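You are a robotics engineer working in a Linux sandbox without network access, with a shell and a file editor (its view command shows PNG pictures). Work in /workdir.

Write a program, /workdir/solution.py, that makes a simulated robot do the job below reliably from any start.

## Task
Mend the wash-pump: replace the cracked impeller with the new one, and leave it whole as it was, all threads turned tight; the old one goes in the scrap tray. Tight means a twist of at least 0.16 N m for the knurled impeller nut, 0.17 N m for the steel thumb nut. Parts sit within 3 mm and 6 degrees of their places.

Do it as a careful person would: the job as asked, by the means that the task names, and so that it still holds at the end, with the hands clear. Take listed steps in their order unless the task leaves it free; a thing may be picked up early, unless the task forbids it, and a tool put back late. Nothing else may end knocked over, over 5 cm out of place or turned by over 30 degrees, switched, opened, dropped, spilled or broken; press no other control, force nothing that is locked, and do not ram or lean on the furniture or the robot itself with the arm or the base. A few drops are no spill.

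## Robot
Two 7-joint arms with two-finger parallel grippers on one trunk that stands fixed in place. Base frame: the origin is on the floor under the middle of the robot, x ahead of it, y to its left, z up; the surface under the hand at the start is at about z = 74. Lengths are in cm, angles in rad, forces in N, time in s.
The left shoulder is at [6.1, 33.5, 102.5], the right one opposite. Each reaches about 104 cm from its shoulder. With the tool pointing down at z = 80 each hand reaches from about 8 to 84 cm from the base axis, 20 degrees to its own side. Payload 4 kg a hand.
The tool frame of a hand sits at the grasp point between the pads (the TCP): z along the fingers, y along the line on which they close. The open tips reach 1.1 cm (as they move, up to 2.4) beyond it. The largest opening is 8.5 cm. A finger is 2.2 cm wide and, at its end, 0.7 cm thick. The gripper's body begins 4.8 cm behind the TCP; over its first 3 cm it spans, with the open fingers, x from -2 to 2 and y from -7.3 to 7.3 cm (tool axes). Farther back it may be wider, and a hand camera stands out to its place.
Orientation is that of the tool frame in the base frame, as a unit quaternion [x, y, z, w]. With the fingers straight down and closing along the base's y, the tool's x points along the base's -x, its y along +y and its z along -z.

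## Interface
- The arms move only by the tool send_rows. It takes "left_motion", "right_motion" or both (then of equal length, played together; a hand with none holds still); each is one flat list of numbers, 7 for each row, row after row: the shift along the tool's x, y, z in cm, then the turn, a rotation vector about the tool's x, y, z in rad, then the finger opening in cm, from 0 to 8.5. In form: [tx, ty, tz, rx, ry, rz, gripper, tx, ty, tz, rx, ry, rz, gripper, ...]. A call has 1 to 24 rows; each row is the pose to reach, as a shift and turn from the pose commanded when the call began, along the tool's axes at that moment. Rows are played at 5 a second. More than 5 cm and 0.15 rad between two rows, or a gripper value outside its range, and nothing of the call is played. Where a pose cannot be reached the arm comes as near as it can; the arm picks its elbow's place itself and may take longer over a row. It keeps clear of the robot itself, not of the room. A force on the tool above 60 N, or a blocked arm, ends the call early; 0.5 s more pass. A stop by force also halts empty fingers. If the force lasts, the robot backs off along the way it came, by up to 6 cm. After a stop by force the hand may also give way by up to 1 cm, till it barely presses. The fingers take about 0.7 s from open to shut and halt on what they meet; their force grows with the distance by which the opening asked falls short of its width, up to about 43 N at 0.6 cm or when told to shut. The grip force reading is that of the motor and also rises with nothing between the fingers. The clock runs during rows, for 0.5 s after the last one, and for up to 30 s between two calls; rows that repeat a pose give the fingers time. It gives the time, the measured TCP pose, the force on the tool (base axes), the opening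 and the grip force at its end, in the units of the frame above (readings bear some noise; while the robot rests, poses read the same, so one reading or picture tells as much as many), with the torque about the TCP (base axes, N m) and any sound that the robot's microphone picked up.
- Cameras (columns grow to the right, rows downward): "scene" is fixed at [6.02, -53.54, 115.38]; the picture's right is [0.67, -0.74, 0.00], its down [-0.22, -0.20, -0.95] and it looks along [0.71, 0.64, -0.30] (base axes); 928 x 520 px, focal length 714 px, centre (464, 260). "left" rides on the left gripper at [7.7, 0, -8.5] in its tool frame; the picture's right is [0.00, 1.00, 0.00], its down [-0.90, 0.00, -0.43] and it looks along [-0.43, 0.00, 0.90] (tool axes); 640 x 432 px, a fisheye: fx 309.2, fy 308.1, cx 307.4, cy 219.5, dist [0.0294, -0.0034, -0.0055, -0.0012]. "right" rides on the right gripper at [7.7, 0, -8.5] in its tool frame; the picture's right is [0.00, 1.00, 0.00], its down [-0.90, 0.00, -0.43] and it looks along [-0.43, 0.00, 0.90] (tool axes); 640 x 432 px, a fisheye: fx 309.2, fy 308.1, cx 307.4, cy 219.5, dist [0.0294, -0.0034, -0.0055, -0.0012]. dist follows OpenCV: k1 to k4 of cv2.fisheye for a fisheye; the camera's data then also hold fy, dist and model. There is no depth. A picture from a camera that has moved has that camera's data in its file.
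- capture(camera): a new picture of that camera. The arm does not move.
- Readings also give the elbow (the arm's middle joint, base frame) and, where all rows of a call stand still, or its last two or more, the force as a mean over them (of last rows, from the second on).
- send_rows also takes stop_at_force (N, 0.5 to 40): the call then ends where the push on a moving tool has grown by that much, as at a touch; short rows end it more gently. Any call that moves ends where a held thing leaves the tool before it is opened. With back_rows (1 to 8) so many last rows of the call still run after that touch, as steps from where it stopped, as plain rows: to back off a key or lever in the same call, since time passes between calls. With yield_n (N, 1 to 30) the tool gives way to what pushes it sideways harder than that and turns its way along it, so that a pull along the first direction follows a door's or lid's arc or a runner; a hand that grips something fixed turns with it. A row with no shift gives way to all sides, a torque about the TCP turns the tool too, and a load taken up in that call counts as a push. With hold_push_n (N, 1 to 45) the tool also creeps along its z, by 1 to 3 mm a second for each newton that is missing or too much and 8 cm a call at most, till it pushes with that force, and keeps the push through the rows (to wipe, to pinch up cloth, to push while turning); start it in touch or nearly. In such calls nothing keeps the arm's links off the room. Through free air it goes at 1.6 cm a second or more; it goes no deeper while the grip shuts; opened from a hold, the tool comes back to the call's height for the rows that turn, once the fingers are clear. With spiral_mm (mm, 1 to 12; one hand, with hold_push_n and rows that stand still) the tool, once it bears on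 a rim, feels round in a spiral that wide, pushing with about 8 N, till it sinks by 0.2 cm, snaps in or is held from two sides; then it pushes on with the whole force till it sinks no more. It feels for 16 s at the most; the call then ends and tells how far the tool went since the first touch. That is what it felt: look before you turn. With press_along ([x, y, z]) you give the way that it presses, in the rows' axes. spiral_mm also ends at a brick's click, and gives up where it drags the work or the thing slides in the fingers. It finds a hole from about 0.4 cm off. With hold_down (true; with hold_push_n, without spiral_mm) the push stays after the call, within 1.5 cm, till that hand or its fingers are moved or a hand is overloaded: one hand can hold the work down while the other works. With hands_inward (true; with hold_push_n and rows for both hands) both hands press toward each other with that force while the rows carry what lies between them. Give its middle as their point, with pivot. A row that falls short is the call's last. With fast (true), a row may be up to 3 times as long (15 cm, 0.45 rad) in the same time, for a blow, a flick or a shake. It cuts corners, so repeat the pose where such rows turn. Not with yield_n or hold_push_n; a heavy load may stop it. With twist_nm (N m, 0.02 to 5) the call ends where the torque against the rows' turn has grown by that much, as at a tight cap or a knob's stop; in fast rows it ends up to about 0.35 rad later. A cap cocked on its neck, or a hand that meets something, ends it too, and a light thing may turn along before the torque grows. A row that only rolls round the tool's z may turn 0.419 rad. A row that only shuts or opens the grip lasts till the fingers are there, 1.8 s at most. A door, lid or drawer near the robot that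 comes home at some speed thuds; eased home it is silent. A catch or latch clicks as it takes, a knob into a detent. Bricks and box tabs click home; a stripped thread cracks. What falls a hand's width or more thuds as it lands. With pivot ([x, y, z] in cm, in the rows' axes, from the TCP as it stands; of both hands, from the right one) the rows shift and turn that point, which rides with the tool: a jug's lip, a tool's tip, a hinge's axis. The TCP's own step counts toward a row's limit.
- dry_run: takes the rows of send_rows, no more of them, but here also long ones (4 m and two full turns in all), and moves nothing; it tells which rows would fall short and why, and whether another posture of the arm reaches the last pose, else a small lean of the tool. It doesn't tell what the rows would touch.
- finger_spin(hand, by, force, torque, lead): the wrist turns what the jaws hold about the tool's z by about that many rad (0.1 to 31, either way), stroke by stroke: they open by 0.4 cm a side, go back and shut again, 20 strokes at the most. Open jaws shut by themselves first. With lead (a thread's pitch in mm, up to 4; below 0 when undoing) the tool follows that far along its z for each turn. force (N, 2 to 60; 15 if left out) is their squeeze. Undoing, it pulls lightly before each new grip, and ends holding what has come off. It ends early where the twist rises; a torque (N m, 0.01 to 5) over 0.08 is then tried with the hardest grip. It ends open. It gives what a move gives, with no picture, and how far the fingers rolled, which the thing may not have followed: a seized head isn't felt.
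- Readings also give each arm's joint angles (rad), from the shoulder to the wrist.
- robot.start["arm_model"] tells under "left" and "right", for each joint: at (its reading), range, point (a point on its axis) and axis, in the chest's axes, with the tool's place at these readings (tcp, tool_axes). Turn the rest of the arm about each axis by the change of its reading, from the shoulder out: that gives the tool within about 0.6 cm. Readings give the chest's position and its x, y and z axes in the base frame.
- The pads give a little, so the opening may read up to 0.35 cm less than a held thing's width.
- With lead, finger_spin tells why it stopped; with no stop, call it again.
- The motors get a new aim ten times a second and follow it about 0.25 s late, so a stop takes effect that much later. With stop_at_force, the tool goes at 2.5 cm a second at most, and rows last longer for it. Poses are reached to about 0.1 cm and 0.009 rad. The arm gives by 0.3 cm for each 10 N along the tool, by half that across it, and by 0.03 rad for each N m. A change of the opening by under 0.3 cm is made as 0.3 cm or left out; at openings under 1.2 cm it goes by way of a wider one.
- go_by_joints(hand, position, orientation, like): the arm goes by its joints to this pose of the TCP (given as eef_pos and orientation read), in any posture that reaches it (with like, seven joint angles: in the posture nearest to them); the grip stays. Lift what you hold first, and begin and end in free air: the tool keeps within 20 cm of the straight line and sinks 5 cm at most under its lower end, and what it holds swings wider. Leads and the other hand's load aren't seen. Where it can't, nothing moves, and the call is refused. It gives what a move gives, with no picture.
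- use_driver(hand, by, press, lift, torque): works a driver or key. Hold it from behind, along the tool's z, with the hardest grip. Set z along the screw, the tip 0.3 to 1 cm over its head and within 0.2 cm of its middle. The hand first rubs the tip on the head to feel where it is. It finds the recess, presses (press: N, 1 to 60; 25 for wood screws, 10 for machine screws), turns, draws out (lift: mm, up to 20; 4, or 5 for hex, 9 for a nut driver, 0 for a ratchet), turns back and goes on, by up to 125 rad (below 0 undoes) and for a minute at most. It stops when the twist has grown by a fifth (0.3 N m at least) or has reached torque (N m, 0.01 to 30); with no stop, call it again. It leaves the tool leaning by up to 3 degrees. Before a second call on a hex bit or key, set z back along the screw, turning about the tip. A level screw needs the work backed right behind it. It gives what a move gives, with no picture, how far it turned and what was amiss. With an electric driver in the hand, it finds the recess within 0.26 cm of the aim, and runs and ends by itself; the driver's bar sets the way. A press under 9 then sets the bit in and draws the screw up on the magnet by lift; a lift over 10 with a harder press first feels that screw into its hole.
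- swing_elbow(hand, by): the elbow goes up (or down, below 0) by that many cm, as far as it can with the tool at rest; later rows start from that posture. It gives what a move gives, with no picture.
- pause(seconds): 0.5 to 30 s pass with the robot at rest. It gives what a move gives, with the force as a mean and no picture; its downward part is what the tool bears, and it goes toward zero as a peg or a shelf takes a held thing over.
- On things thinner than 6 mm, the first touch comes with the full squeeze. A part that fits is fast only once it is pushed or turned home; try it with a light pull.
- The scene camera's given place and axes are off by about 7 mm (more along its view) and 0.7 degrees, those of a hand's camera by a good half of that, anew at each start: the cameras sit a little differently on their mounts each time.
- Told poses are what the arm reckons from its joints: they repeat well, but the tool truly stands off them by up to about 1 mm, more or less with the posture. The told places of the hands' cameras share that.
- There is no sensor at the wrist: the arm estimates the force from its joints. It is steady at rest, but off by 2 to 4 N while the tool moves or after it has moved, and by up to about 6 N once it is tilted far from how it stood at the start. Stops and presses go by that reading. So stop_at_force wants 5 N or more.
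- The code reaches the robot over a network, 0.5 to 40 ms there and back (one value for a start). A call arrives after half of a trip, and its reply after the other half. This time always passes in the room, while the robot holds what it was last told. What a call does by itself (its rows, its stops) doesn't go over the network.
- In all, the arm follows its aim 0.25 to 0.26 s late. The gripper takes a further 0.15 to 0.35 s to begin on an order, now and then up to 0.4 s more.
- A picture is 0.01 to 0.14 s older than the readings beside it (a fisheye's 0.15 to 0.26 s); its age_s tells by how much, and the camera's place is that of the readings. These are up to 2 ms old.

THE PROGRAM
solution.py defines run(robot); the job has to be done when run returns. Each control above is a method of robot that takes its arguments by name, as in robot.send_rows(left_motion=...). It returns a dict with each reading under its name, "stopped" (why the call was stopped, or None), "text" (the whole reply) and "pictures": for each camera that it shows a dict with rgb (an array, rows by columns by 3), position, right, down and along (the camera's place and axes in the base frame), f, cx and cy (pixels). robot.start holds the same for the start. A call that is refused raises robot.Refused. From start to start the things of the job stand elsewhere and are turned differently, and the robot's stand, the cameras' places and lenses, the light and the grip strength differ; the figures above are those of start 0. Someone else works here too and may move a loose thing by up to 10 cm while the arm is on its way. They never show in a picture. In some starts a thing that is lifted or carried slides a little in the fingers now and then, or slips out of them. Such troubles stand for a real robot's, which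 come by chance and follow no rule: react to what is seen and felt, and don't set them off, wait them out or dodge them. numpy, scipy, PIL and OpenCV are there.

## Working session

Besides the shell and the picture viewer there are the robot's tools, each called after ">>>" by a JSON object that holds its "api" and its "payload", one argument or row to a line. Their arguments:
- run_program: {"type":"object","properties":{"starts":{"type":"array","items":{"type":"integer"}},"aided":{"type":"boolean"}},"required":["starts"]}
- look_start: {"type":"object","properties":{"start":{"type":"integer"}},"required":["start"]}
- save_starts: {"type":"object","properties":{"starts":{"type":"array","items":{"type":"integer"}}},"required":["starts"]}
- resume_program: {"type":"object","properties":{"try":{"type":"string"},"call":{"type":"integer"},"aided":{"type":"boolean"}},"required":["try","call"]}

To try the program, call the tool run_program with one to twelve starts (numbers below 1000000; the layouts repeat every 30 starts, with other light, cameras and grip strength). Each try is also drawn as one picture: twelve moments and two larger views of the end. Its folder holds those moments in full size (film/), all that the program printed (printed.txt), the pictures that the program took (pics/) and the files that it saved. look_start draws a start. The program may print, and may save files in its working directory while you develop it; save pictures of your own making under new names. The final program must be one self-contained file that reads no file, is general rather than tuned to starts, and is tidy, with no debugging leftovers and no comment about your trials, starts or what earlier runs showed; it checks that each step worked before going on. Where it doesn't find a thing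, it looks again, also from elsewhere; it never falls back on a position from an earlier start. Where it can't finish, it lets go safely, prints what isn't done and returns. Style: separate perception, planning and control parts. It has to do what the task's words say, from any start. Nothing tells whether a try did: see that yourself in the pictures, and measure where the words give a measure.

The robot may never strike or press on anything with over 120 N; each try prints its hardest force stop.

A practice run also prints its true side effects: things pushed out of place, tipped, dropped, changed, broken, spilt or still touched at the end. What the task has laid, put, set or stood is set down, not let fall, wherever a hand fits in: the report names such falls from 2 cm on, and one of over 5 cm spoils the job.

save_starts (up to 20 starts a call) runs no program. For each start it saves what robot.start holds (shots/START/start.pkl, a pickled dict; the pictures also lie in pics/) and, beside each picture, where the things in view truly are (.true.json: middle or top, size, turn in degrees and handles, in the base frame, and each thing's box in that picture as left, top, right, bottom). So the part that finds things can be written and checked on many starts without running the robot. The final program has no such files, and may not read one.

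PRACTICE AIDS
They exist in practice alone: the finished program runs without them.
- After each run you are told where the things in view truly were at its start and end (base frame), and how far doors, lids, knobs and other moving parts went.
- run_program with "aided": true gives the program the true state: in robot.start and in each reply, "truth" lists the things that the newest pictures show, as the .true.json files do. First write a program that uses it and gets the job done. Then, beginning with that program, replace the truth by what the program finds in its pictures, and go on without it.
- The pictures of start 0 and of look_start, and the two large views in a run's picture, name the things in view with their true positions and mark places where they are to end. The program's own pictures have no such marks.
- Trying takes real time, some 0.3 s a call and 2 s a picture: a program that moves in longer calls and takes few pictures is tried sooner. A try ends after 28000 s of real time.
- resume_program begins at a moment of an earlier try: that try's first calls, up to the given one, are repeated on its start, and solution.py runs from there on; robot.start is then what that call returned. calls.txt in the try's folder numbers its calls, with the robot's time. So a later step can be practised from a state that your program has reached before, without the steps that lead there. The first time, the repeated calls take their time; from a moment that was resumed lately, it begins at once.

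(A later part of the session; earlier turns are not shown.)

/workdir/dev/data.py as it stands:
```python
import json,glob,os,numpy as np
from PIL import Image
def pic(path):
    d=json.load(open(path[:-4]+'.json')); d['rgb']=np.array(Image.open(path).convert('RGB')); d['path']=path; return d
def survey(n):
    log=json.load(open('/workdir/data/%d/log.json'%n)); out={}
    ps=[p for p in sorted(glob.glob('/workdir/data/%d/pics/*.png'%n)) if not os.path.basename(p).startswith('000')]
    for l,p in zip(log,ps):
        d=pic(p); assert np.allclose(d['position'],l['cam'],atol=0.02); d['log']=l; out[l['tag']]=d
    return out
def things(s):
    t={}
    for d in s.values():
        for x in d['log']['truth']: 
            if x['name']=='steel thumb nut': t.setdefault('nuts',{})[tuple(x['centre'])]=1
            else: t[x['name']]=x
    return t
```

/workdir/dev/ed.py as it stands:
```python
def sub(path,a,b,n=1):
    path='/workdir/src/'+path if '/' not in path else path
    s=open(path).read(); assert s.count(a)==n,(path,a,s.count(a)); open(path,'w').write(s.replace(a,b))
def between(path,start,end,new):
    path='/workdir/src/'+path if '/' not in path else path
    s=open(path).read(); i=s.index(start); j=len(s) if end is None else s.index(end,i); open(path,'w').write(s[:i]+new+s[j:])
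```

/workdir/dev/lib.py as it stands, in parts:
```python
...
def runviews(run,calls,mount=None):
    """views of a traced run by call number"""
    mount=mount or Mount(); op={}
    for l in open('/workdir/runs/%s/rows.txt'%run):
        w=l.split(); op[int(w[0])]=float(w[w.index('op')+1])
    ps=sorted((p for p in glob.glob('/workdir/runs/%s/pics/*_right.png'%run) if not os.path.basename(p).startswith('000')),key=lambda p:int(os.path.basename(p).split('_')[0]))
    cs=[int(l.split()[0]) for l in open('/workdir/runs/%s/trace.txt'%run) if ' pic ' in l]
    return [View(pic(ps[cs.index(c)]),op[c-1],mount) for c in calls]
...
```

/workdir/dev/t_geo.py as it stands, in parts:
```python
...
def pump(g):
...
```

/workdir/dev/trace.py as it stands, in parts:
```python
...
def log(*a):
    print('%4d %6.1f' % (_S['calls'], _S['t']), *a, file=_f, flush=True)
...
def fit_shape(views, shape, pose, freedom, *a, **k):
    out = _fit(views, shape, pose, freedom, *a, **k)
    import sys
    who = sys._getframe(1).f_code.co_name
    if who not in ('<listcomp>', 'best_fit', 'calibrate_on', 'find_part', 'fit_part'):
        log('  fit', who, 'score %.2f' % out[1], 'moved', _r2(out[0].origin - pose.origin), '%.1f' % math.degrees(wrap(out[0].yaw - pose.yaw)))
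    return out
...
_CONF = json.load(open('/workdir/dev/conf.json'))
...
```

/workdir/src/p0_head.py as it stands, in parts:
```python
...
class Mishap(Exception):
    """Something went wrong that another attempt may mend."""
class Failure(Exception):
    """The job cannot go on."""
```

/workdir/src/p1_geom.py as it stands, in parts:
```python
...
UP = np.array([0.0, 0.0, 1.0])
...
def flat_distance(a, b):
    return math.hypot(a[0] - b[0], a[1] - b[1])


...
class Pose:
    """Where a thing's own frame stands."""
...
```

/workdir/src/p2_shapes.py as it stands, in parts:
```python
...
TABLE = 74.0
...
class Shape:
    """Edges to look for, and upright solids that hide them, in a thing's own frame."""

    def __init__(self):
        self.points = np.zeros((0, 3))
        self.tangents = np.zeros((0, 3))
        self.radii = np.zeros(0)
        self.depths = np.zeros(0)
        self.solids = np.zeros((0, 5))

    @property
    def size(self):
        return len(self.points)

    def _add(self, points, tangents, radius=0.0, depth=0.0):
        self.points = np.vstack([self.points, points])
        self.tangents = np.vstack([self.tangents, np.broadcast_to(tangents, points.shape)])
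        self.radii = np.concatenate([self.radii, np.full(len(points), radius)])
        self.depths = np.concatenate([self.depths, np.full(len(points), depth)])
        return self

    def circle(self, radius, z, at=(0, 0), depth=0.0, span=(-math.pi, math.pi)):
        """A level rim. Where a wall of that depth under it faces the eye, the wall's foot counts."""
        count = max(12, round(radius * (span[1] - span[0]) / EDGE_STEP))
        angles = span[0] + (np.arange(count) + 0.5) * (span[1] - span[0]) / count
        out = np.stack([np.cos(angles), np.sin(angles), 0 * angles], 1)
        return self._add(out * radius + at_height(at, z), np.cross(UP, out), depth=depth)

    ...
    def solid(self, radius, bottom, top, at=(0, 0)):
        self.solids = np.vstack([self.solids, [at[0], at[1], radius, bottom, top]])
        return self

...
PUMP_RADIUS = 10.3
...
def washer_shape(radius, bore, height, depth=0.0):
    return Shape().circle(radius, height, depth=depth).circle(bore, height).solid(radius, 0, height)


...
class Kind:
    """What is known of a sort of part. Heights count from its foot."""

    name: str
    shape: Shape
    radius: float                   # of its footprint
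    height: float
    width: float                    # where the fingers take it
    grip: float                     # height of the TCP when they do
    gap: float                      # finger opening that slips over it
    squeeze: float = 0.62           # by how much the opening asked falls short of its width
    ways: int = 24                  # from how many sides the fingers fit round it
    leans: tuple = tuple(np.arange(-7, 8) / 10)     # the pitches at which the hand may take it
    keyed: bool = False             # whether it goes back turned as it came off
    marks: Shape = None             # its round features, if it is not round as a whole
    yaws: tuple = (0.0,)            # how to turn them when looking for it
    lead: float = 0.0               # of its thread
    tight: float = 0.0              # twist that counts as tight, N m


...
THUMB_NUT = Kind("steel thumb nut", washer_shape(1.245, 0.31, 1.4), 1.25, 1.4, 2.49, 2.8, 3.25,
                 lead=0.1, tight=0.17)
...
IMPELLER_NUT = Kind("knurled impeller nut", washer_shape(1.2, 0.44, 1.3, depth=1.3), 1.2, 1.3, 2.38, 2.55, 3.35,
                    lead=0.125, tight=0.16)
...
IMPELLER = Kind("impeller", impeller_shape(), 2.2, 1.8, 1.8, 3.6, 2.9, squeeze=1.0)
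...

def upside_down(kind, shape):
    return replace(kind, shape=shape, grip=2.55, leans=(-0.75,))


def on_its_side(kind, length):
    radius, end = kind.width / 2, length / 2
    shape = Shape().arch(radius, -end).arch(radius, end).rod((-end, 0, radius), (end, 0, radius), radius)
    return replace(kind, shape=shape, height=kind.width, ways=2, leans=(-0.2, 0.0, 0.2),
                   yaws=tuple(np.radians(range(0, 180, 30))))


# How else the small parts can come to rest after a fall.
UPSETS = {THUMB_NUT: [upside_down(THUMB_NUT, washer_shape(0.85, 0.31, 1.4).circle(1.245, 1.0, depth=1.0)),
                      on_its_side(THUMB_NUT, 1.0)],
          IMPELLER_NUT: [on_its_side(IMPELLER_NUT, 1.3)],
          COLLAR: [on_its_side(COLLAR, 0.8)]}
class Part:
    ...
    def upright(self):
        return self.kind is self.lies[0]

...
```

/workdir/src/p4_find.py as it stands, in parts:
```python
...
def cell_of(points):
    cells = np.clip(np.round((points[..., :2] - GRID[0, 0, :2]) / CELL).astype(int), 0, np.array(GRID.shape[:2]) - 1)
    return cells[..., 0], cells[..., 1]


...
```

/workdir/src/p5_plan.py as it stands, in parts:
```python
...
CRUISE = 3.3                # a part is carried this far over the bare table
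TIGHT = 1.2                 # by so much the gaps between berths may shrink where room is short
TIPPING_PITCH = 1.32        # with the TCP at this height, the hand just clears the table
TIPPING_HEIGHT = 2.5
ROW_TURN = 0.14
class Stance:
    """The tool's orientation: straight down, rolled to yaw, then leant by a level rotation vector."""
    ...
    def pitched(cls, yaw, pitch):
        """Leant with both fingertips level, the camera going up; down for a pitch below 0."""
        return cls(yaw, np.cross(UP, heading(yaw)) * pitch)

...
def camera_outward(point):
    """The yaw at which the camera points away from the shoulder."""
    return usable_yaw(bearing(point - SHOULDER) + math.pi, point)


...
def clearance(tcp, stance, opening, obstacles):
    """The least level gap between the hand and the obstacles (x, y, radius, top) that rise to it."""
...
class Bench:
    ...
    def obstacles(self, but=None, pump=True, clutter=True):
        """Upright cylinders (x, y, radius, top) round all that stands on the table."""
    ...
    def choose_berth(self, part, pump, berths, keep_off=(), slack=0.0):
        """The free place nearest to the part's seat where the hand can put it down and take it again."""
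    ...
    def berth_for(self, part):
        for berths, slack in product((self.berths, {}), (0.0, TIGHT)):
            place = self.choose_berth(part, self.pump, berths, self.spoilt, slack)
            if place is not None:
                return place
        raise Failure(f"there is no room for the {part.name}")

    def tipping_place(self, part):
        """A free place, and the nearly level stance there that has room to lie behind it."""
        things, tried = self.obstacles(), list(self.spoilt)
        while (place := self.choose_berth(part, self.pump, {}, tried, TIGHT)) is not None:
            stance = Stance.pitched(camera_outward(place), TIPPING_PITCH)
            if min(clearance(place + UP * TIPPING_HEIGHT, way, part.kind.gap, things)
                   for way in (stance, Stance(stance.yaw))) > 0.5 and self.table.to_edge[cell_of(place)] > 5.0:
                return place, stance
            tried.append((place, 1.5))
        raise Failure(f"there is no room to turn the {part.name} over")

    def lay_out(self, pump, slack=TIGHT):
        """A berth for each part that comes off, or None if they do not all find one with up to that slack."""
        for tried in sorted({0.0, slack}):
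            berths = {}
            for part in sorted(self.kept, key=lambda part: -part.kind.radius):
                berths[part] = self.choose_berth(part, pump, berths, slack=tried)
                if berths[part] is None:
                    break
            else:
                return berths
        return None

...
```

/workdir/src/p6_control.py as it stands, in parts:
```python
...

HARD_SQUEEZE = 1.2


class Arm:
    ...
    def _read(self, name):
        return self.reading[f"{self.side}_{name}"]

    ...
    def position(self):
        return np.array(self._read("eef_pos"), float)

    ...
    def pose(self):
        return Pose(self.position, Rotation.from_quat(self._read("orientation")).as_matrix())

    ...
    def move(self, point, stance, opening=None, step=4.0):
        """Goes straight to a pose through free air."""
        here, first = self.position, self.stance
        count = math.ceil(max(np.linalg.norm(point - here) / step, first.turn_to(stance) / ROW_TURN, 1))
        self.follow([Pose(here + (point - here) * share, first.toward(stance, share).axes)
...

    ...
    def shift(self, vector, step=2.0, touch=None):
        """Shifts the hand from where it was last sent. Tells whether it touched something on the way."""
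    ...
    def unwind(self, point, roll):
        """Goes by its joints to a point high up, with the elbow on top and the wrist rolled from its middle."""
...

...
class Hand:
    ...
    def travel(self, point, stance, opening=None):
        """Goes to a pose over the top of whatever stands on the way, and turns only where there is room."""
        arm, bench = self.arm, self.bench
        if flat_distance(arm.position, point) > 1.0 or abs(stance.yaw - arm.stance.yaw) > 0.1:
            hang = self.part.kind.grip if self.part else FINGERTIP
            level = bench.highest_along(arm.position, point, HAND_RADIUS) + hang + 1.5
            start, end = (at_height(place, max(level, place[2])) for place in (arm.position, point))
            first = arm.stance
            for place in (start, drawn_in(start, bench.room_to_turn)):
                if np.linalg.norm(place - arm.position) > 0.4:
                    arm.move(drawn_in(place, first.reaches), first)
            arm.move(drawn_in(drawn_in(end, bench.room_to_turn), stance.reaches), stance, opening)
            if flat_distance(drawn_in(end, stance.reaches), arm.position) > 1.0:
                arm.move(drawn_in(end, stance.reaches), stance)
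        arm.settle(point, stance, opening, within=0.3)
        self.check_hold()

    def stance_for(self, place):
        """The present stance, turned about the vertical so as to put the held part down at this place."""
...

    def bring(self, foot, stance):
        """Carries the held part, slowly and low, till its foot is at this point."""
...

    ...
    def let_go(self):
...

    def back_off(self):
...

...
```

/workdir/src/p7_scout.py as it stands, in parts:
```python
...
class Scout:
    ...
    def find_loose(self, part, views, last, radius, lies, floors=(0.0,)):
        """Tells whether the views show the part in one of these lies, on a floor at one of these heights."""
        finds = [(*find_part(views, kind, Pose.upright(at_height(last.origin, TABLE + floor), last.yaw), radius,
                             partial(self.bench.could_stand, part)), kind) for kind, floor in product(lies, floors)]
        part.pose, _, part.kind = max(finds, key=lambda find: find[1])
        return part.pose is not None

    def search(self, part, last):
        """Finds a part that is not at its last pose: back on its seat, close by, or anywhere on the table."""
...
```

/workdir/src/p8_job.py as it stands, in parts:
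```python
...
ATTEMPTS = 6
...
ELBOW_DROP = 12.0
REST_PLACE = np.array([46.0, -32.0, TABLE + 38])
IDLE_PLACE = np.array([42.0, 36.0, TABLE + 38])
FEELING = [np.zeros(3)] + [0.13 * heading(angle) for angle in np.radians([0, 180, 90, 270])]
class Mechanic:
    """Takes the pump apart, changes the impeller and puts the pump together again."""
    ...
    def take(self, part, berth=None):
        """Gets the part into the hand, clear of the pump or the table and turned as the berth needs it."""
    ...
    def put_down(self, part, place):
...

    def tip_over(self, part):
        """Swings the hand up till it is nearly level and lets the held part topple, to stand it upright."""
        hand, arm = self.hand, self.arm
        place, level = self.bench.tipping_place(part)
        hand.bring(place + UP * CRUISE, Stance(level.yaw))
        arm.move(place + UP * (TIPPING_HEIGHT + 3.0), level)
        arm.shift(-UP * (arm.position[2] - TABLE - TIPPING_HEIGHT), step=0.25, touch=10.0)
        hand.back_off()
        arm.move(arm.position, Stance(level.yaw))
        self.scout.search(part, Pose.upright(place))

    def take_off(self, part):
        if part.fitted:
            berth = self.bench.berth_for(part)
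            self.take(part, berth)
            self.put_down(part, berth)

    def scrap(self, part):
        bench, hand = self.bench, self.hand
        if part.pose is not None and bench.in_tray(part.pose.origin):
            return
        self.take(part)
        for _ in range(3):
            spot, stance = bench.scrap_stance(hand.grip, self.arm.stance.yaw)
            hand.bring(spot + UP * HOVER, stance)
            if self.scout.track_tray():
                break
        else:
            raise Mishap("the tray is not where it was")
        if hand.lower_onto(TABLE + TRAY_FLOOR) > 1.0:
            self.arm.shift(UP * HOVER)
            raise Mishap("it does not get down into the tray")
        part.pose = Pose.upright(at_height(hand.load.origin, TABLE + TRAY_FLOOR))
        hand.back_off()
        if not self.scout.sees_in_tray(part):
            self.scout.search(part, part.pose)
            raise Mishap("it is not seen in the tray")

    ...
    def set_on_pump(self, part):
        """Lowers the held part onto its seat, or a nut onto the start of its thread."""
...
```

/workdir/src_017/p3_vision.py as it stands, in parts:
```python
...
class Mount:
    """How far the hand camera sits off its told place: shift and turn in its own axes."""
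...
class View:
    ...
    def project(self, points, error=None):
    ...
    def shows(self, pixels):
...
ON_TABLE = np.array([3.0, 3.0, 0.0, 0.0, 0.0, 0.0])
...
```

View /workdir/my/a.png

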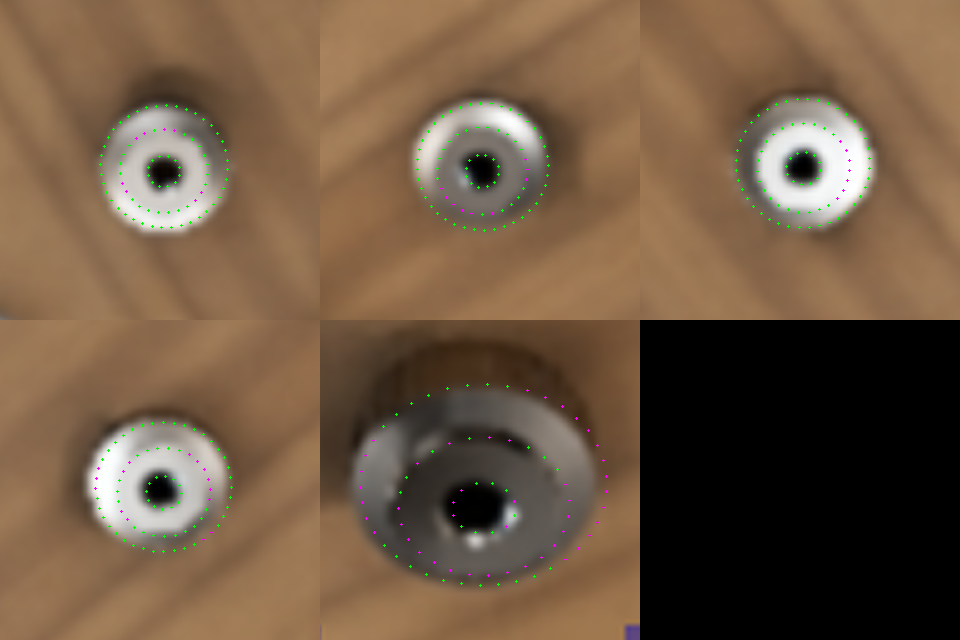

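```bash
cd /workdir; cat > dev/t_inv2.py <<'E'
exec(open('/workdir/dev/lib.py').read())
import re
INV=Shape().circle(0.865,1.4).circle(0.32,1.4).circle(1.26,1.05).solid(0.865,0,1.4).solid(1.25,0,1.05)
for run in sorted(glob.glob('/workdir/runs/023_*'))+sorted(glob.glob('/workdir/runs/017_*')):
    name=os.path.basename(run); L=open(run+'/trace.txt').read().split('\n')
    m=Mount(); stand={}; pics=[]; out=[]
    for l in L:
        if ' mount ' in l: m=Mount(); m.error=np.array([float(x) for x in l.split(' mount ')[1].strip('[] \n').split()])
        g=re.search(r'sees_standing (thumb nut \d) -> True P\[(.*?)\]',l)
        if g: stand[g.group(1)]=np.array([float(x) for x in g.group(2).split()]); out.append(('close',[pics[-1]],stand[g.group(1)],m))
        g=re.search(r'close_on (thumb nut \d)',l)
        if g: stand.pop(g.group(1),None)
        if ' pic ' in l: pics.append(int(l.split()[0]))
        if ' study_pump' in l or ' check_round' in l:
            for p in stand.values(): out.append(('far',pics[-4:],p,m))
    res={'close':[],'far':[]}
    for tag,calls,p,m in out:
        try: vs=runviews(name,calls,m)
        except Exception as e: continue
        vs=[v for v in vs if v.shows(v.project(p[None,None]))[0,0]]
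        if len(vs)<(2 if tag=='far' else 1): continue
        a=fit_shape(vs,THUMB_NUT.shape,Pose.upright(p),ON_TABLE)[1]; b=fit_shape(vs,INV,Pose.upright(p),ON_TABLE)[1]
        res[tag].append('%.2f/%+.2f'%(a,b-a))
    print(name,res)
E
python3 dev/t_inv2.py | tr -d "'"
```

```text
023_start0 {close: [0.71/-0.32, 0.81/-0.34, 0.74/-0.33, 0.68/-0.28, 0.82/-0.37, 0.71/-0.29], far: []}
023_start10 {close: [0.78/-0.34, 0.73/-0.31, 0.85/-0.37, 0.76/-0.34, 0.84/-0.43, 0.77/-0.32], far: []}
023_start11 {close: [0.79/-0.36, 0.83/-0.36, 0.89/-0.39, 0.84/-0.40, 0.79/-0.33, 0.75/-0.32], far: []}
023_start12 {close: [0.74/-0.30, 0.79/-0.35, 0.77/-0.36, 0.78/-0.34, 0.81/-0.34, 0.80/-0.32], far: []}
023_start13 {close: [0.72/-0.32, 0.76/-0.35, 0.84/-0.41, 0.77/-0.40, 0.69/-0.28, 0.82/-0.40], far: [0.85/-0.35, 0.84/-0.31, 0.60/-0.20, 0.61/-0.24]}
023_start14 {close: [0.86/-0.42, 0.73/-0.33, 0.81/-0.41, 0.88/-0.44, 0.75/-0.34, 0.77/-0.33], far: []}
023_start15 {close: [0.60/-0.25, 0.82/-0.37, 0.81/-0.35, 0.76/-0.34, 0.76/-0.33, 0.60/-0.24, 0.81/-0.37, 0.82/-0.39], far: []}
023_start17 {close: [0.85/-0.40, 0.81/-0.39, 0.85/-0.40, 0.75/-0.40, 0.82/-0.38, 0.78/-0.33, 0.79/-0.36, 0.81/-0.35, 0.78/-0.33, 0.79/-0.33, 0.78/-0.33], far: [0.88/-0.37, 0.88/-0.37, 0.86/-0.37, 0.86/-0.37, 0.86/-0.37, 0.86/-0.37, 0.82/-0.31, 0.82/-0.31, 0.87/-0.39, 0.87/-0.39]}
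023_start19 {close: [0.83/-0.37, 0.75/-0.33, 0.85/-0.41, 0.75/-0.37, 0.83/-0.40, 0.81/-0.40, 0.83/-0.35, 0.86/-0.42], far: [0.87/-0.35, 0.86/-0.32, 0.81/-0.32, 0.85/-0.33, 0.84/-0.33, 0.82/-0.33, 0.85/-0.33, 0.84/-0.33, 0.82/-0.33, 0.85/-0.33, 0.84/-0.33, 0.82/-0.33, 0.85/-0.33, 0.84/-0.33, 0.82/-0.33, 0.85/-0.33, 0.84/-0.33, 0.82/-0.33, 0.85/-0.33, 0.84/-0.33, 0.82/-0.33, 0.83/-0.32, 0.73/-0.27, 0.85/-0.33, 0.83/-0.32, 0.73/-0.27, 0.85/-0.33]}
023_start28 {close: [0.71/-0.29, 0.67/-0.28, 0.67/-0.27, 0.69/-0.28, 0.85/-0.36, 0.69/-0.33], far: [0.83/-0.37, 0.84/-0.30, 0.83/-0.32, 0.83/-0.37, 0.84/-0.30, 0.83/-0.32, 0.83/-0.37, 0.84/-0.30, 0.83/-0.32]}
023_start5 {close: [0.80/-0.34, 0.74/-0.33, 0.77/-0.34, 0.82/-0.41, 0.76/-0.35, 0.77/-0.33], far: []}
023_start6 {close: [0.83/-0.40, 0.80/-0.34, 0.84/-0.36, 0.77/-0.34, 0.83/-0.37, 0.83/-0.36], far: []}
017_start0 {close: [0.72/-0.34, 0.68/-0.27, 0.75/-0.33], far: []}
017_start13 {close: [0.75/-0.36, 0.74/-0.34, 0.74/-0.32], far: []}
017_start16 {close: [0.81/-0.34, 0.83/-0.40, 0.88/-0.39, 0.78/-0.34, 0.87/-0.39, 0.73/-0.32], far: []}
017_start2 {close: [0.78/-0.40, 0.84/-0.39, 0.86/-0.43, 0.81/-0.38, 0.81/-0.36, 0.80/-0.34], far: []}
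017_start25 {close: [0.79/-0.36, 0.69/-0.26, 0.83/-0.40, 0.78/-0.33, 0.76/-0.35, 0.74/-0.35, 0.67/-0.26, 0.85/-0.41], far: [0.79/-0.29, 0.80/-0.28, 0.77/-0.29]}
017_start26 {close: [0.84/-0.42, 0.72/-0.31, 0.82/-0.34, 0.83/-0.39, 0.73/-0.32, 0.74/-0.31], far: [0.86/-0.36, 0.86/-0.33, 0.85/-0.33]}
017_start28 {close: [], far: []}
017_start3 {close: [0.83/-0.38, 0.83/-0.39, 0.82/-0.41, 0.84/-0.39], far: []}
017_start4 {close: [0.89/-0.40, 0.89/-0.40, 0.80/-0.40, 0.78/-0.35, 0.87/-0.42, 0.80/-0.40], far: []}
017_start6 {close: [], far: []}
017_start7 {close: [0.88/-0.41, 0.75/-0.32, 0.84/-0.36, 0.83/-0.36, 0.74/-0.32, 0.76/-0.36], far: []}
017_start8 {close: [], far: []}
```

```bash
cd /workdir; awk '$1>=137 && $1<=182' runs/024_start3/rows.txt | sed -E 's/ M \[[^]]*\]//' | cut -c1-220
```

```text
137 266.0 send_rows 20 [2.96 10.25 -6.79 -0.47 0.48 -1.52 1.87]  p [62.35, -31.07, 80.66] F [0.1, 0.2, -1.6] op 2.48 21.4 q [-0.20,0.84,-0.29,1.44,0.10,0.83,-0.41]  
138 267.6 send_rows 5 [-2.59 1.68 0.63 -0.14 -0.03 -0.39 1.87]  p [59.33, -31.6, 79.78] F [-2.0, -0.3, -1.7] op 2.48 20.9 q [-0.15,0.82,-0.29,1.50,0.28,0.86,-0.20]  
139 268.4 send_rows 1 [0.05 0.05 -0.01 -0.01 -0.00 0.00 1.87]  p [59.42, -31.67, 79.81] F [-2.5, 0.3, -0.1] op 2.48 20.9 q [-0.14,0.82,-0.28,1.50,0.28,0.85,-0.21]  
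140 271.9 send_rows 10 [1.38 -0.02 0.31 0.00 1.32 0.00 1.87]  p [60.91, -31.58, 79.54] F [2.3, 1.2, -2.6] op 2.48 21.5 q [0.39,1.35,0.44,2.39,-0.12,-1.80,-0.50]  
141 275.3 send_rows 13 [-2.94 -0.01 0.76 0.00 0.00 0.00 1.87] 10.0 p [60.87, -31.62, 76.88] F [4.2, 2.2, 1.3] op 2.48 20.8 q [0.38,1.41,0.41,2.34,-0.14,-1.81,-0.50] stopped in row 13 (right hand): the force on the tool c
142 276.2 send_rows 1 [0.00 0.00 0.00 0.00 0.00 0.00 3.25]  p [60.85, -31.63, 76.9] F [3.7, -0.3, 0.8] op 3.29 0.0 q [0.38,1.41,0.41,2.34,-0.15,-1.81,-0.50]  
143 277.1 send_rows 2 [4.45 0.01 -1.17 0.00 -0.00 -0.00 3.25]  p [60.84, -31.58, 81.46] F [4.7, 1.2, -1.3] op 3.29 0.0 q [0.39,1.28,0.45,2.42,-0.09,-1.78,-0.49]  
144 280.9 send_rows 10 [0.00 0.00 0.00 0.00 -1.32 0.00 3.25]  p [60.86, -31.61, 81.45] F [-0.3, -0.9, -1.7] op 3.29 0.0 q [-0.28,0.87,-0.55,1.43,0.50,0.97,-0.36]  
145 282.2 send_rows 3 [0.05 -0.03 -8.28 -0.00 -0.00 -0.00 3.25]  p [60.86, -31.65, 89.72] F [-3.0, -0.9, 1.8] op 3.29 0.2 q [-0.29,0.77,-0.58,1.34,0.43,1.15,-0.30]  
146 285.9 send_rows 16 [-0.01 -0.08 -7.28 -0.01 0.00 2.11 8.50]  p [60.8, -31.64, 97.01] F [-0.1, -0.2, -0.7] op 8.5 0.1 q [-0.02,0.63,-0.08,1.22,0.04,1.30,-2.13]  
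147 287.0 pause 0 []  p [60.82, -31.62, 97.0] F [-0.3, 0.2, -0.4] op 8.5 0.1 q [-0.02,0.63,-0.08,1.22,0.04,1.30,-2.13]  
149 289.8 send_rows 11 [-0.01 0.02 0.70 0.00 0.01 -1.50 8.50]  p [60.79, -31.52, 96.29] F [-1.6, -0.4, -1.1] op 8.5 0.0 q [-0.20,0.67,-0.43,1.23,0.28,1.29,-0.79]  
150 290.8 pause 0 []  p [60.81, -31.51, 96.27] F [-1.6, -0.4, -1.0] op 8.5 0.2 q [-0.20,0.67,-0.43,1.23,0.28,1.29,-0.80]  
152 293.7 send_rows 11 [0.04 0.08 0.67 0.00 -0.00 -1.50 8.50]  p [60.76, -31.64, 95.59] F [-0.7, -0.3, -0.5] op 8.5 0.0 q [-0.37,0.77,-0.80,1.23,0.54,1.35,0.53]  
153 294.8 pause 0 []  p [60.77, -31.66, 95.64] F [-1.0, 0.2, 0.2] op 8.5 0.1 q [-0.37,0.77,-0.80,1.23,0.54,1.35,0.52]  
155 297.6 send_rows 11 [0.07 -0.01 0.74 -0.00 0.00 -1.50 8.50]  p [60.85, -31.59, 94.92] F [0.8, -0.8, -0.4] op 8.5 0.1 q [-0.47,0.90,-1.11,1.24,0.78,1.45,1.87]  
156 298.6 pause 0 []  p [60.84, -31.59, 94.9] F [0.9, -0.8, -0.3] op 8.5 0.0 q [-0.47,0.90,-1.11,1.24,0.78,1.45,1.87]  
158 303.3 send_rows 3 [-0.32 0.43 5.17 -0.02 -0.20 -0.19 3.25]  p [61.33, -31.4, 89.72] F [-0.9, 0.8, -1.4] op 3.29 0.0 q [-0.48,0.88,-1.09,1.52,1.00,1.18,1.83]  
159 304.6 send_rows 3 [1.56 -0.07 8.10 0.00 -0.00 0.00 3.25]  p [61.3, -31.54, 81.48] F [-1.4, 0.2, 0.0] op 3.29 0.1 q [-0.45,0.97,-0.98,1.61,1.12,1.02,1.72]  
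160 305.7 pause 0 []  p [61.32, -31.55, 81.53] F [-1.4, 0.2, 0.0] op 3.29 0.1 q [-0.45,0.97,-0.98,1.61,1.12,1.02,1.72]  
162 306.5 send_rows 1 [0.21 -0.03 -0.04 0.00 -0.00 0.00 3.25]  p [61.15, -31.43, 81.52] F [-0.8, -0.4, -0.4] op 3.29 0.0 q [-0.44,0.97,-0.97,1.61,1.12,1.03,1.71]  
163 309.4 send_rows 12 [0.93 -0.02 4.55 0.00 0.00 0.00 3.25] 10.0 p [61.11, -31.51, 76.76] F [-0.8, 0.5, -0.4] op 3.29 0.0 q [-0.42,1.04,-0.92,1.63,1.21,0.96,1.64]  
164 310.1 send_rows 1 [-0.01 0.04 -0.11 -0.01 -0.00 0.00 3.25]  p [61.16, -31.43, 76.88] F [-1.1, 0.0, -1.4] op 3.29 0.1 q [-0.42,1.04,-0.92,1.64,1.21,0.95,1.63]  
165 311.3 send_rows 1 [0.00 0.00 0.00 0.00 0.00 0.00 1.87]  p [61.16, -31.43, 76.88] F [-1.1, 0.1, -1.4] op 2.42 20.8 q [-0.42,1.04,-0.92,1.64,1.21,0.95,1.63]  
166 312.4 send_rows 3 [-0.18 0.00 -0.88 0.00 0.00 0.00 1.87] 14.0 p [61.24, -31.43, 77.86] F [-0.4, -1.3, -1.6] op 2.42 20.8 q [-0.43,1.02,-0.93,1.63,1.19,0.97,1.65]  
167 317.6 send_rows 20 [0.15 -0.57 -2.38 0.26 0.07 2.56 1.87]  p [60.28, -31.59, 80.15] F [-1.7, -0.3, -1.0] op 2.42 20.6 q [-0.27,0.89,-0.55,1.46,0.53,0.94,-0.38]  
168 318.6 send_rows 1 [0.14 0.03 -0.01 0.01 -0.00 0.01 1.87]  p [60.47, -31.64, 80.19] F [-1.4, -0.1, -2.2] op 2.42 21.0 q [-0.28,0.89,-0.55,1.45,0.52,0.95,-0.38]  
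169 319.3 send_rows 1 [-0.05 -0.03 0.03 -0.00 -0.00 0.00 1.87]  p [60.35, -31.58, 80.06] F [-1.5, -1.0, -2.7] op 2.42 20.8 q [-0.28,0.89,-0.55,1.45,0.52,0.94,-0.38]  
170 320.1 send_rows 1 [0.07 0.04 -0.10 -0.00 -0.00 0.00 1.87]  p [60.44, -31.62, 80.18] F [-0.1, -0.8, -0.9] op 2.42 20.5 q [-0.27,0.89,-0.55,1.44,0.52,0.96,-0.38]  
171 323.7 send_rows 10 [0.36 -0.01 0.68 0.01 1.32 0.00 1.87]  p [60.87, -31.55, 79.58] F [3.5, 0.3, 0.2] op 2.42 20.4 q [0.46,1.38,0.52,2.39,-0.15,-1.79,-0.61]  
172 326.9 send_rows 13 [-2.99 0.01 0.76 0.00 0.00 0.00 1.87] 10.0 p [60.89, -31.59, 76.84] F [4.0, 3.1, 8.0] op 2.42 20.9 q [0.45,1.44,0.49,2.34,-0.17,-1.79,-0.60]  
173 328.7 send_rows 1 [0.00 0.00 0.00 0.00 0.00 0.00 3.25]  p [60.89, -31.57, 76.83] F [5.3, 1.9, -0.6] op 3.33 0.1 q [0.45,1.43,0.49,2.35,-0.17,-1.79,-0.60]  
174 329.6 send_rows 2 [4.44 -0.01 -1.20 -0.00 0.00 0.00 3.25]  p [60.74, -31.64, 81.03] F [2.5, 2.4, -1.6] op 3.33 0.2 q [0.45,1.33,0.53,2.42,-0.11,-1.78,-0.59]  
175 333.5 send_rows 10 [0.00 0.00 0.00 -0.00 -1.32 -0.00 3.25]  p [60.74, -31.7, 81.14] F [0.5, 0.6, -0.5] op 3.33 0.1 q [0.49,0.94,0.87,1.48,2.38,-1.08,-2.57]  
176 334.6 send_rows 3 [0.07 0.04 -8.59 -0.00 0.00 -0.00 3.25]  p [60.74, -31.67, 89.67] F [-1.3, -2.2, -0.9] op 3.33 0.1 q [0.51,0.83,0.95,1.39,2.46,-1.25,-2.63]  
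177 337.0 send_rows 16 [0.14 -0.05 -7.33 -0.01 -0.01 2.11 8.50]  p [60.82, -31.66, 92.3] F [-1.0, -0.5, 0.0] op 8.5 0.2 q [0.59,1.40,2.03,1.33,1.65,-2.05,-3.06]  right hand out of reach, approached as far as the arm can:
178 337.7 send_rows 10 [-0.05 -0.02 -4.70 0.00 -0.00 1.35 8.50]  p [60.82, -31.66, 92.32] F [-1.0, -0.5, 0.0] op 8.5 0.0 q [0.58,1.40,2.03,1.33,1.65,-2.05,-3.06]  right hand out of reach, approached as far as the arm can
179 338.5 send_rows 10 [-0.06 -0.03 -4.68 0.00 0.00 1.35 8.50]  p [60.82, -31.66, 92.32] F [-0.9, -0.5, 0.0] op 8.5 0.2 q [0.58,1.40,2.03,1.33,1.65,-2.05,-3.06]  right hand out of reach, approached as far as the arm can:
180 339.2 send_rows 10 [-0.05 -0.02 -4.68 0.00 -0.00 1.35 8.50]  p [60.82, -31.66, 92.31] F [-1.0, -0.5, 0.0] op 8.5 0.1 q [0.59,1.40,2.03,1.33,1.65,-2.05,-3.06]  right hand out of reach, approached as far as the arm can
181 339.9 send_rows 10 [-0.06 -0.03 -4.69 0.00 0.00 1.35 8.50]  p [60.82, -31.66, 92.31] F [-1.0, -0.4, 0.0] op 8.5 0.1 q [0.59,1.40,2.03,1.33,1.65,-2.05,-3.06]  right hand out of reach, approached as far as the arm can:
182 340.7 send_rows 1 [0.00 0.00 0.00 0.00 0.00 0.00 8.50]  p [60.82, -31.66, 92.32] F [-1.0, -0.5, 0.0] op 8.5 0.0 q [0.59,1.40,2.03,1.33,1.65,-2.05,-3.06]  
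```

```bash
cd /workdir; cat > /tmp/e.py <<'E'
exec(open('/workdir/dev/ed.py').read())
sub('p2_shapes.py','''    yaws: tuple = (0.0,)            # how to turn them when looking for it
''','''    yaws: tuple = (0.0,)            # how to turn them when looking for it
    contrast: float = 1.0           # how plainly its edges show
''')
between('p2_shapes.py','def upside_down(','def on_its_side(','''def upside_down_thumb_nut():
    shape = washer_shape(0.865, 0.32, 1.4).circle(1.26, 1.05)
    return replace(THUMB_NUT, shape=shape, grip=2.55, leans=(-0.2,), contrast=0.8)


''')
between('p2_shapes.py','UPSETS = {','          IMPELLER_NUT: [','''UPSETS = {THUMB_NUT: [upside_down_thumb_nut(), on_its_side(THUMB_NUT, 1.0)],
''')
sub('p7_scout.py','''        part.pose, _, part.kind = max(finds, key=lambda find: find[1])
''','''        part.pose, _, part.kind = max(finds, key=lambda find: (find[0] is not None) * find[1] / find[2].contrast)
''')
sub('p5_plan.py','TIPPING_HEIGHT = 2.5','TIPPING_HEIGHT = 3.1')
between('p5_plan.py','    def tipping_place(','    def lay_out(','''    def tipping_place(self, part):
        """A free place, and a nearly level stance there with room behind it. It points aslant, to keep the wrist bent."""
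        things, tried = self.obstacles(), list(self.spoilt)
        while (place := self.choose_berth(part, self.pump, {}, tried, TIGHT)) is not None:
            for aslant in (0.9, -0.9, 0.6, -0.6):
                stance = Stance.pitched(camera_outward(place) + aslant, TIPPING_PITCH)
                room = min(clearance(place + UP * TIPPING_HEIGHT, way, part.kind.gap, things)
                           for way in (stance, Stance(stance.yaw)))
                if room > 0.5 and self.table.to_edge[cell_of(place)] > 5.0:
                    return place, stance
            tried.append((place, 1.5))
        raise Failure(f"there is no room to turn the {part.name} over")

''')
sub('p6_control.py','''    @property
    def opening(self):''','''    @property
    def wrist_flipped(self):
        twist, bend = self._read("joint angles")[4:6]
        return bend < 0 and abs(twist) > math.pi / 2

    @property
    def opening(self):''')
sub('p6_control.py','''        arm, bench = self.arm, self.bench
        if flat_distance(arm.position, point) > 1.0 or abs(stance.yaw''','''        arm, bench = self.arm, self.bench
        if arm.wrist_flipped:
            arm.unwind(REST_PLACE, 0.0)
        if flat_distance(arm.position, point) > 1.0 or abs(stance.yaw''')
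sub('p6_control.py','HARD_SQUEEZE = 1.2\n','HARD_SQUEEZE = 1.2\nREST_PLACE = np.array([46.0, -32.0, TABLE + 38])\n')
sub('p8_job.py','REST_PLACE = np.array([46.0, -32.0, TABLE + 38])\n','')
between('p8_job.py','    def tip_over(','    def scrap(','''    def tip_over(self, part):
        """Swings the hand up till it is nearly level and lets the held part topple, to stand it upright."""
        hand, arm = self.hand, self.arm
        place, level = self.bench.tipping_place(part)
        hand.bring(place + UP * CRUISE, Stance(level.yaw))
        arm.move(place + UP * (TIPPING_HEIGHT + 3.0), level)
        arm.shift(-UP * (arm.position[2] - TABLE - TIPPING_HEIGHT), step=0.25, touch=10.0)
        hand.back_off()
        arm.move(arm.position, Stance(arm.stance.yaw))
        self.scout.search(part, Pose.upright(place))

    def take_upright(self, part):
        """Gets a loose part into the hand so that it hangs straight."""
        for _ in range(ATTEMPTS):
            self.take(part)
            if not part.upright:
                self.tip_over(part)
            elif self.arm.stance.slant > 0.05 and part.kind is not IMPELLER:
                self.put_down(part, self.bench.berth_for(part))
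            else:
                return
        raise Failure(f"the {part.name} cannot be stood upright")

    def take_off(self, part):
        if part.fitted or flat_distance(part.pose.origin, self.bench.pump.origin) < PUMP_RADIUS:
            berth = self.bench.berth_for(part)
            self.take(part, berth)
            self.put_down(part, berth)

''')
sub('p8_job.py','''            self.take(part)
            if self.arm.stance.slant > 0.05 and part.kind is not IMPELLER:
                raise Mishap("it is held askew")
            self.set_on_pump(part)''','''            self.take_upright(part)
            self.set_on_pump(part)''')
E
python3 /tmp/e.py
cat > dev/q_drop.py <<'E'
def _probe(m, part):
    nut = m.bench.thumb_nuts[0]
    hand, arm = m.hand, m.arm
    for k, (h, pitch) in enumerate(_CONF['drops']):
        m.take_upright(nut)
        place = m.bench.berth_for(nut)
        st = hand.stance_for(place)
        hand.bring(place + UP * h, st)
        if pitch: arm.move(arm.position, Stance.pitched(st.yaw, pitch))
        last = hand.load
        hand.let_go()
        log('DROPPED', k)
        m.scout.search(nut, last)
    m.take_upright(nut)
    m.put_down(nut, m.bench.berth_for(nut))
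Mechanic.take_off = _probe
E
dev/build.sh '{"last":3,"state":"/workdir/runs/022_start3/state_03.pkl","probe":"/workdir/dev/q_drop.py","drops":[[6,0.7],[12,0.3],[6,-0.7],[12,0.5],[12,0.1]]}'
```

```text
2054 solution.py
```

>>> {"api": "resume_program", "payload": {
  "try": "022_start3",
  "call": 120,
  "aided": true
}}

```text
start 3: the program ran to its end; ended at 966 s after 489 calls; force stops 0; side effects: none; picture: runs/025_start3/film.png
truly, at the start (base frame, cm): wash pump motor middle [65.4, -23.6, 80.8], turned -32.0 degrees; diffuser ring middle [65.1, -23.4, 83.4], turned -32.0 degrees; pump cover middle [64.9, -23.0, 87.0], turned -32.0 degrees; steel thumb nut middle [67.9, -18.3, 85.7], turned -32.0 degrees; steel thumb nut middle [59.1, -23.1, 85.1], turned -32.0 degrees; steel thumb nut middle [67.6, -28.4, 86.3], turned -32.0 degrees; scrap top [70.2, 6.9, 74.4], turned 53.0 degrees; scrap tray middle [70.2, 6.9, 75.4], turned 53.0 degrees
truly, at the end (base frame, cm): wash pump motor middle [61.1, -15.8, 80.0], turned -29.0 degrees; new impeller middle [66.9, -28.9, 74.9], turned -71.0 degrees; diffuser ring middle [61.1, -15.8, 82.6], turned -29.0 degrees; pump cover middle [61.2, -15.5, 86.2], turned -29.0 degrees; knurled impeller nut middle [61.1, -15.8, 85.1], turned -29.0 degrees; steel thumb nut middle [63.9, -10.7, 84.9], turned -29.0 degrees; steel thumb nut middle [55.3, -15.9, 84.9], turned -29.0 degrees; steel thumb nut middle [62.6, -30.3, 75.2], turned -53.0 degrees; scrap top [70.2, 6.9, 74.4], turned 53.0 degrees
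Trying again (thumb nut 2: the fingers met something on their way down).
Trying again (thumb nut 2: the fingers met something on their way down).
Stopped: the thumb nut 1 is not to be found.
Not done: take off the thumb nut 2.
```

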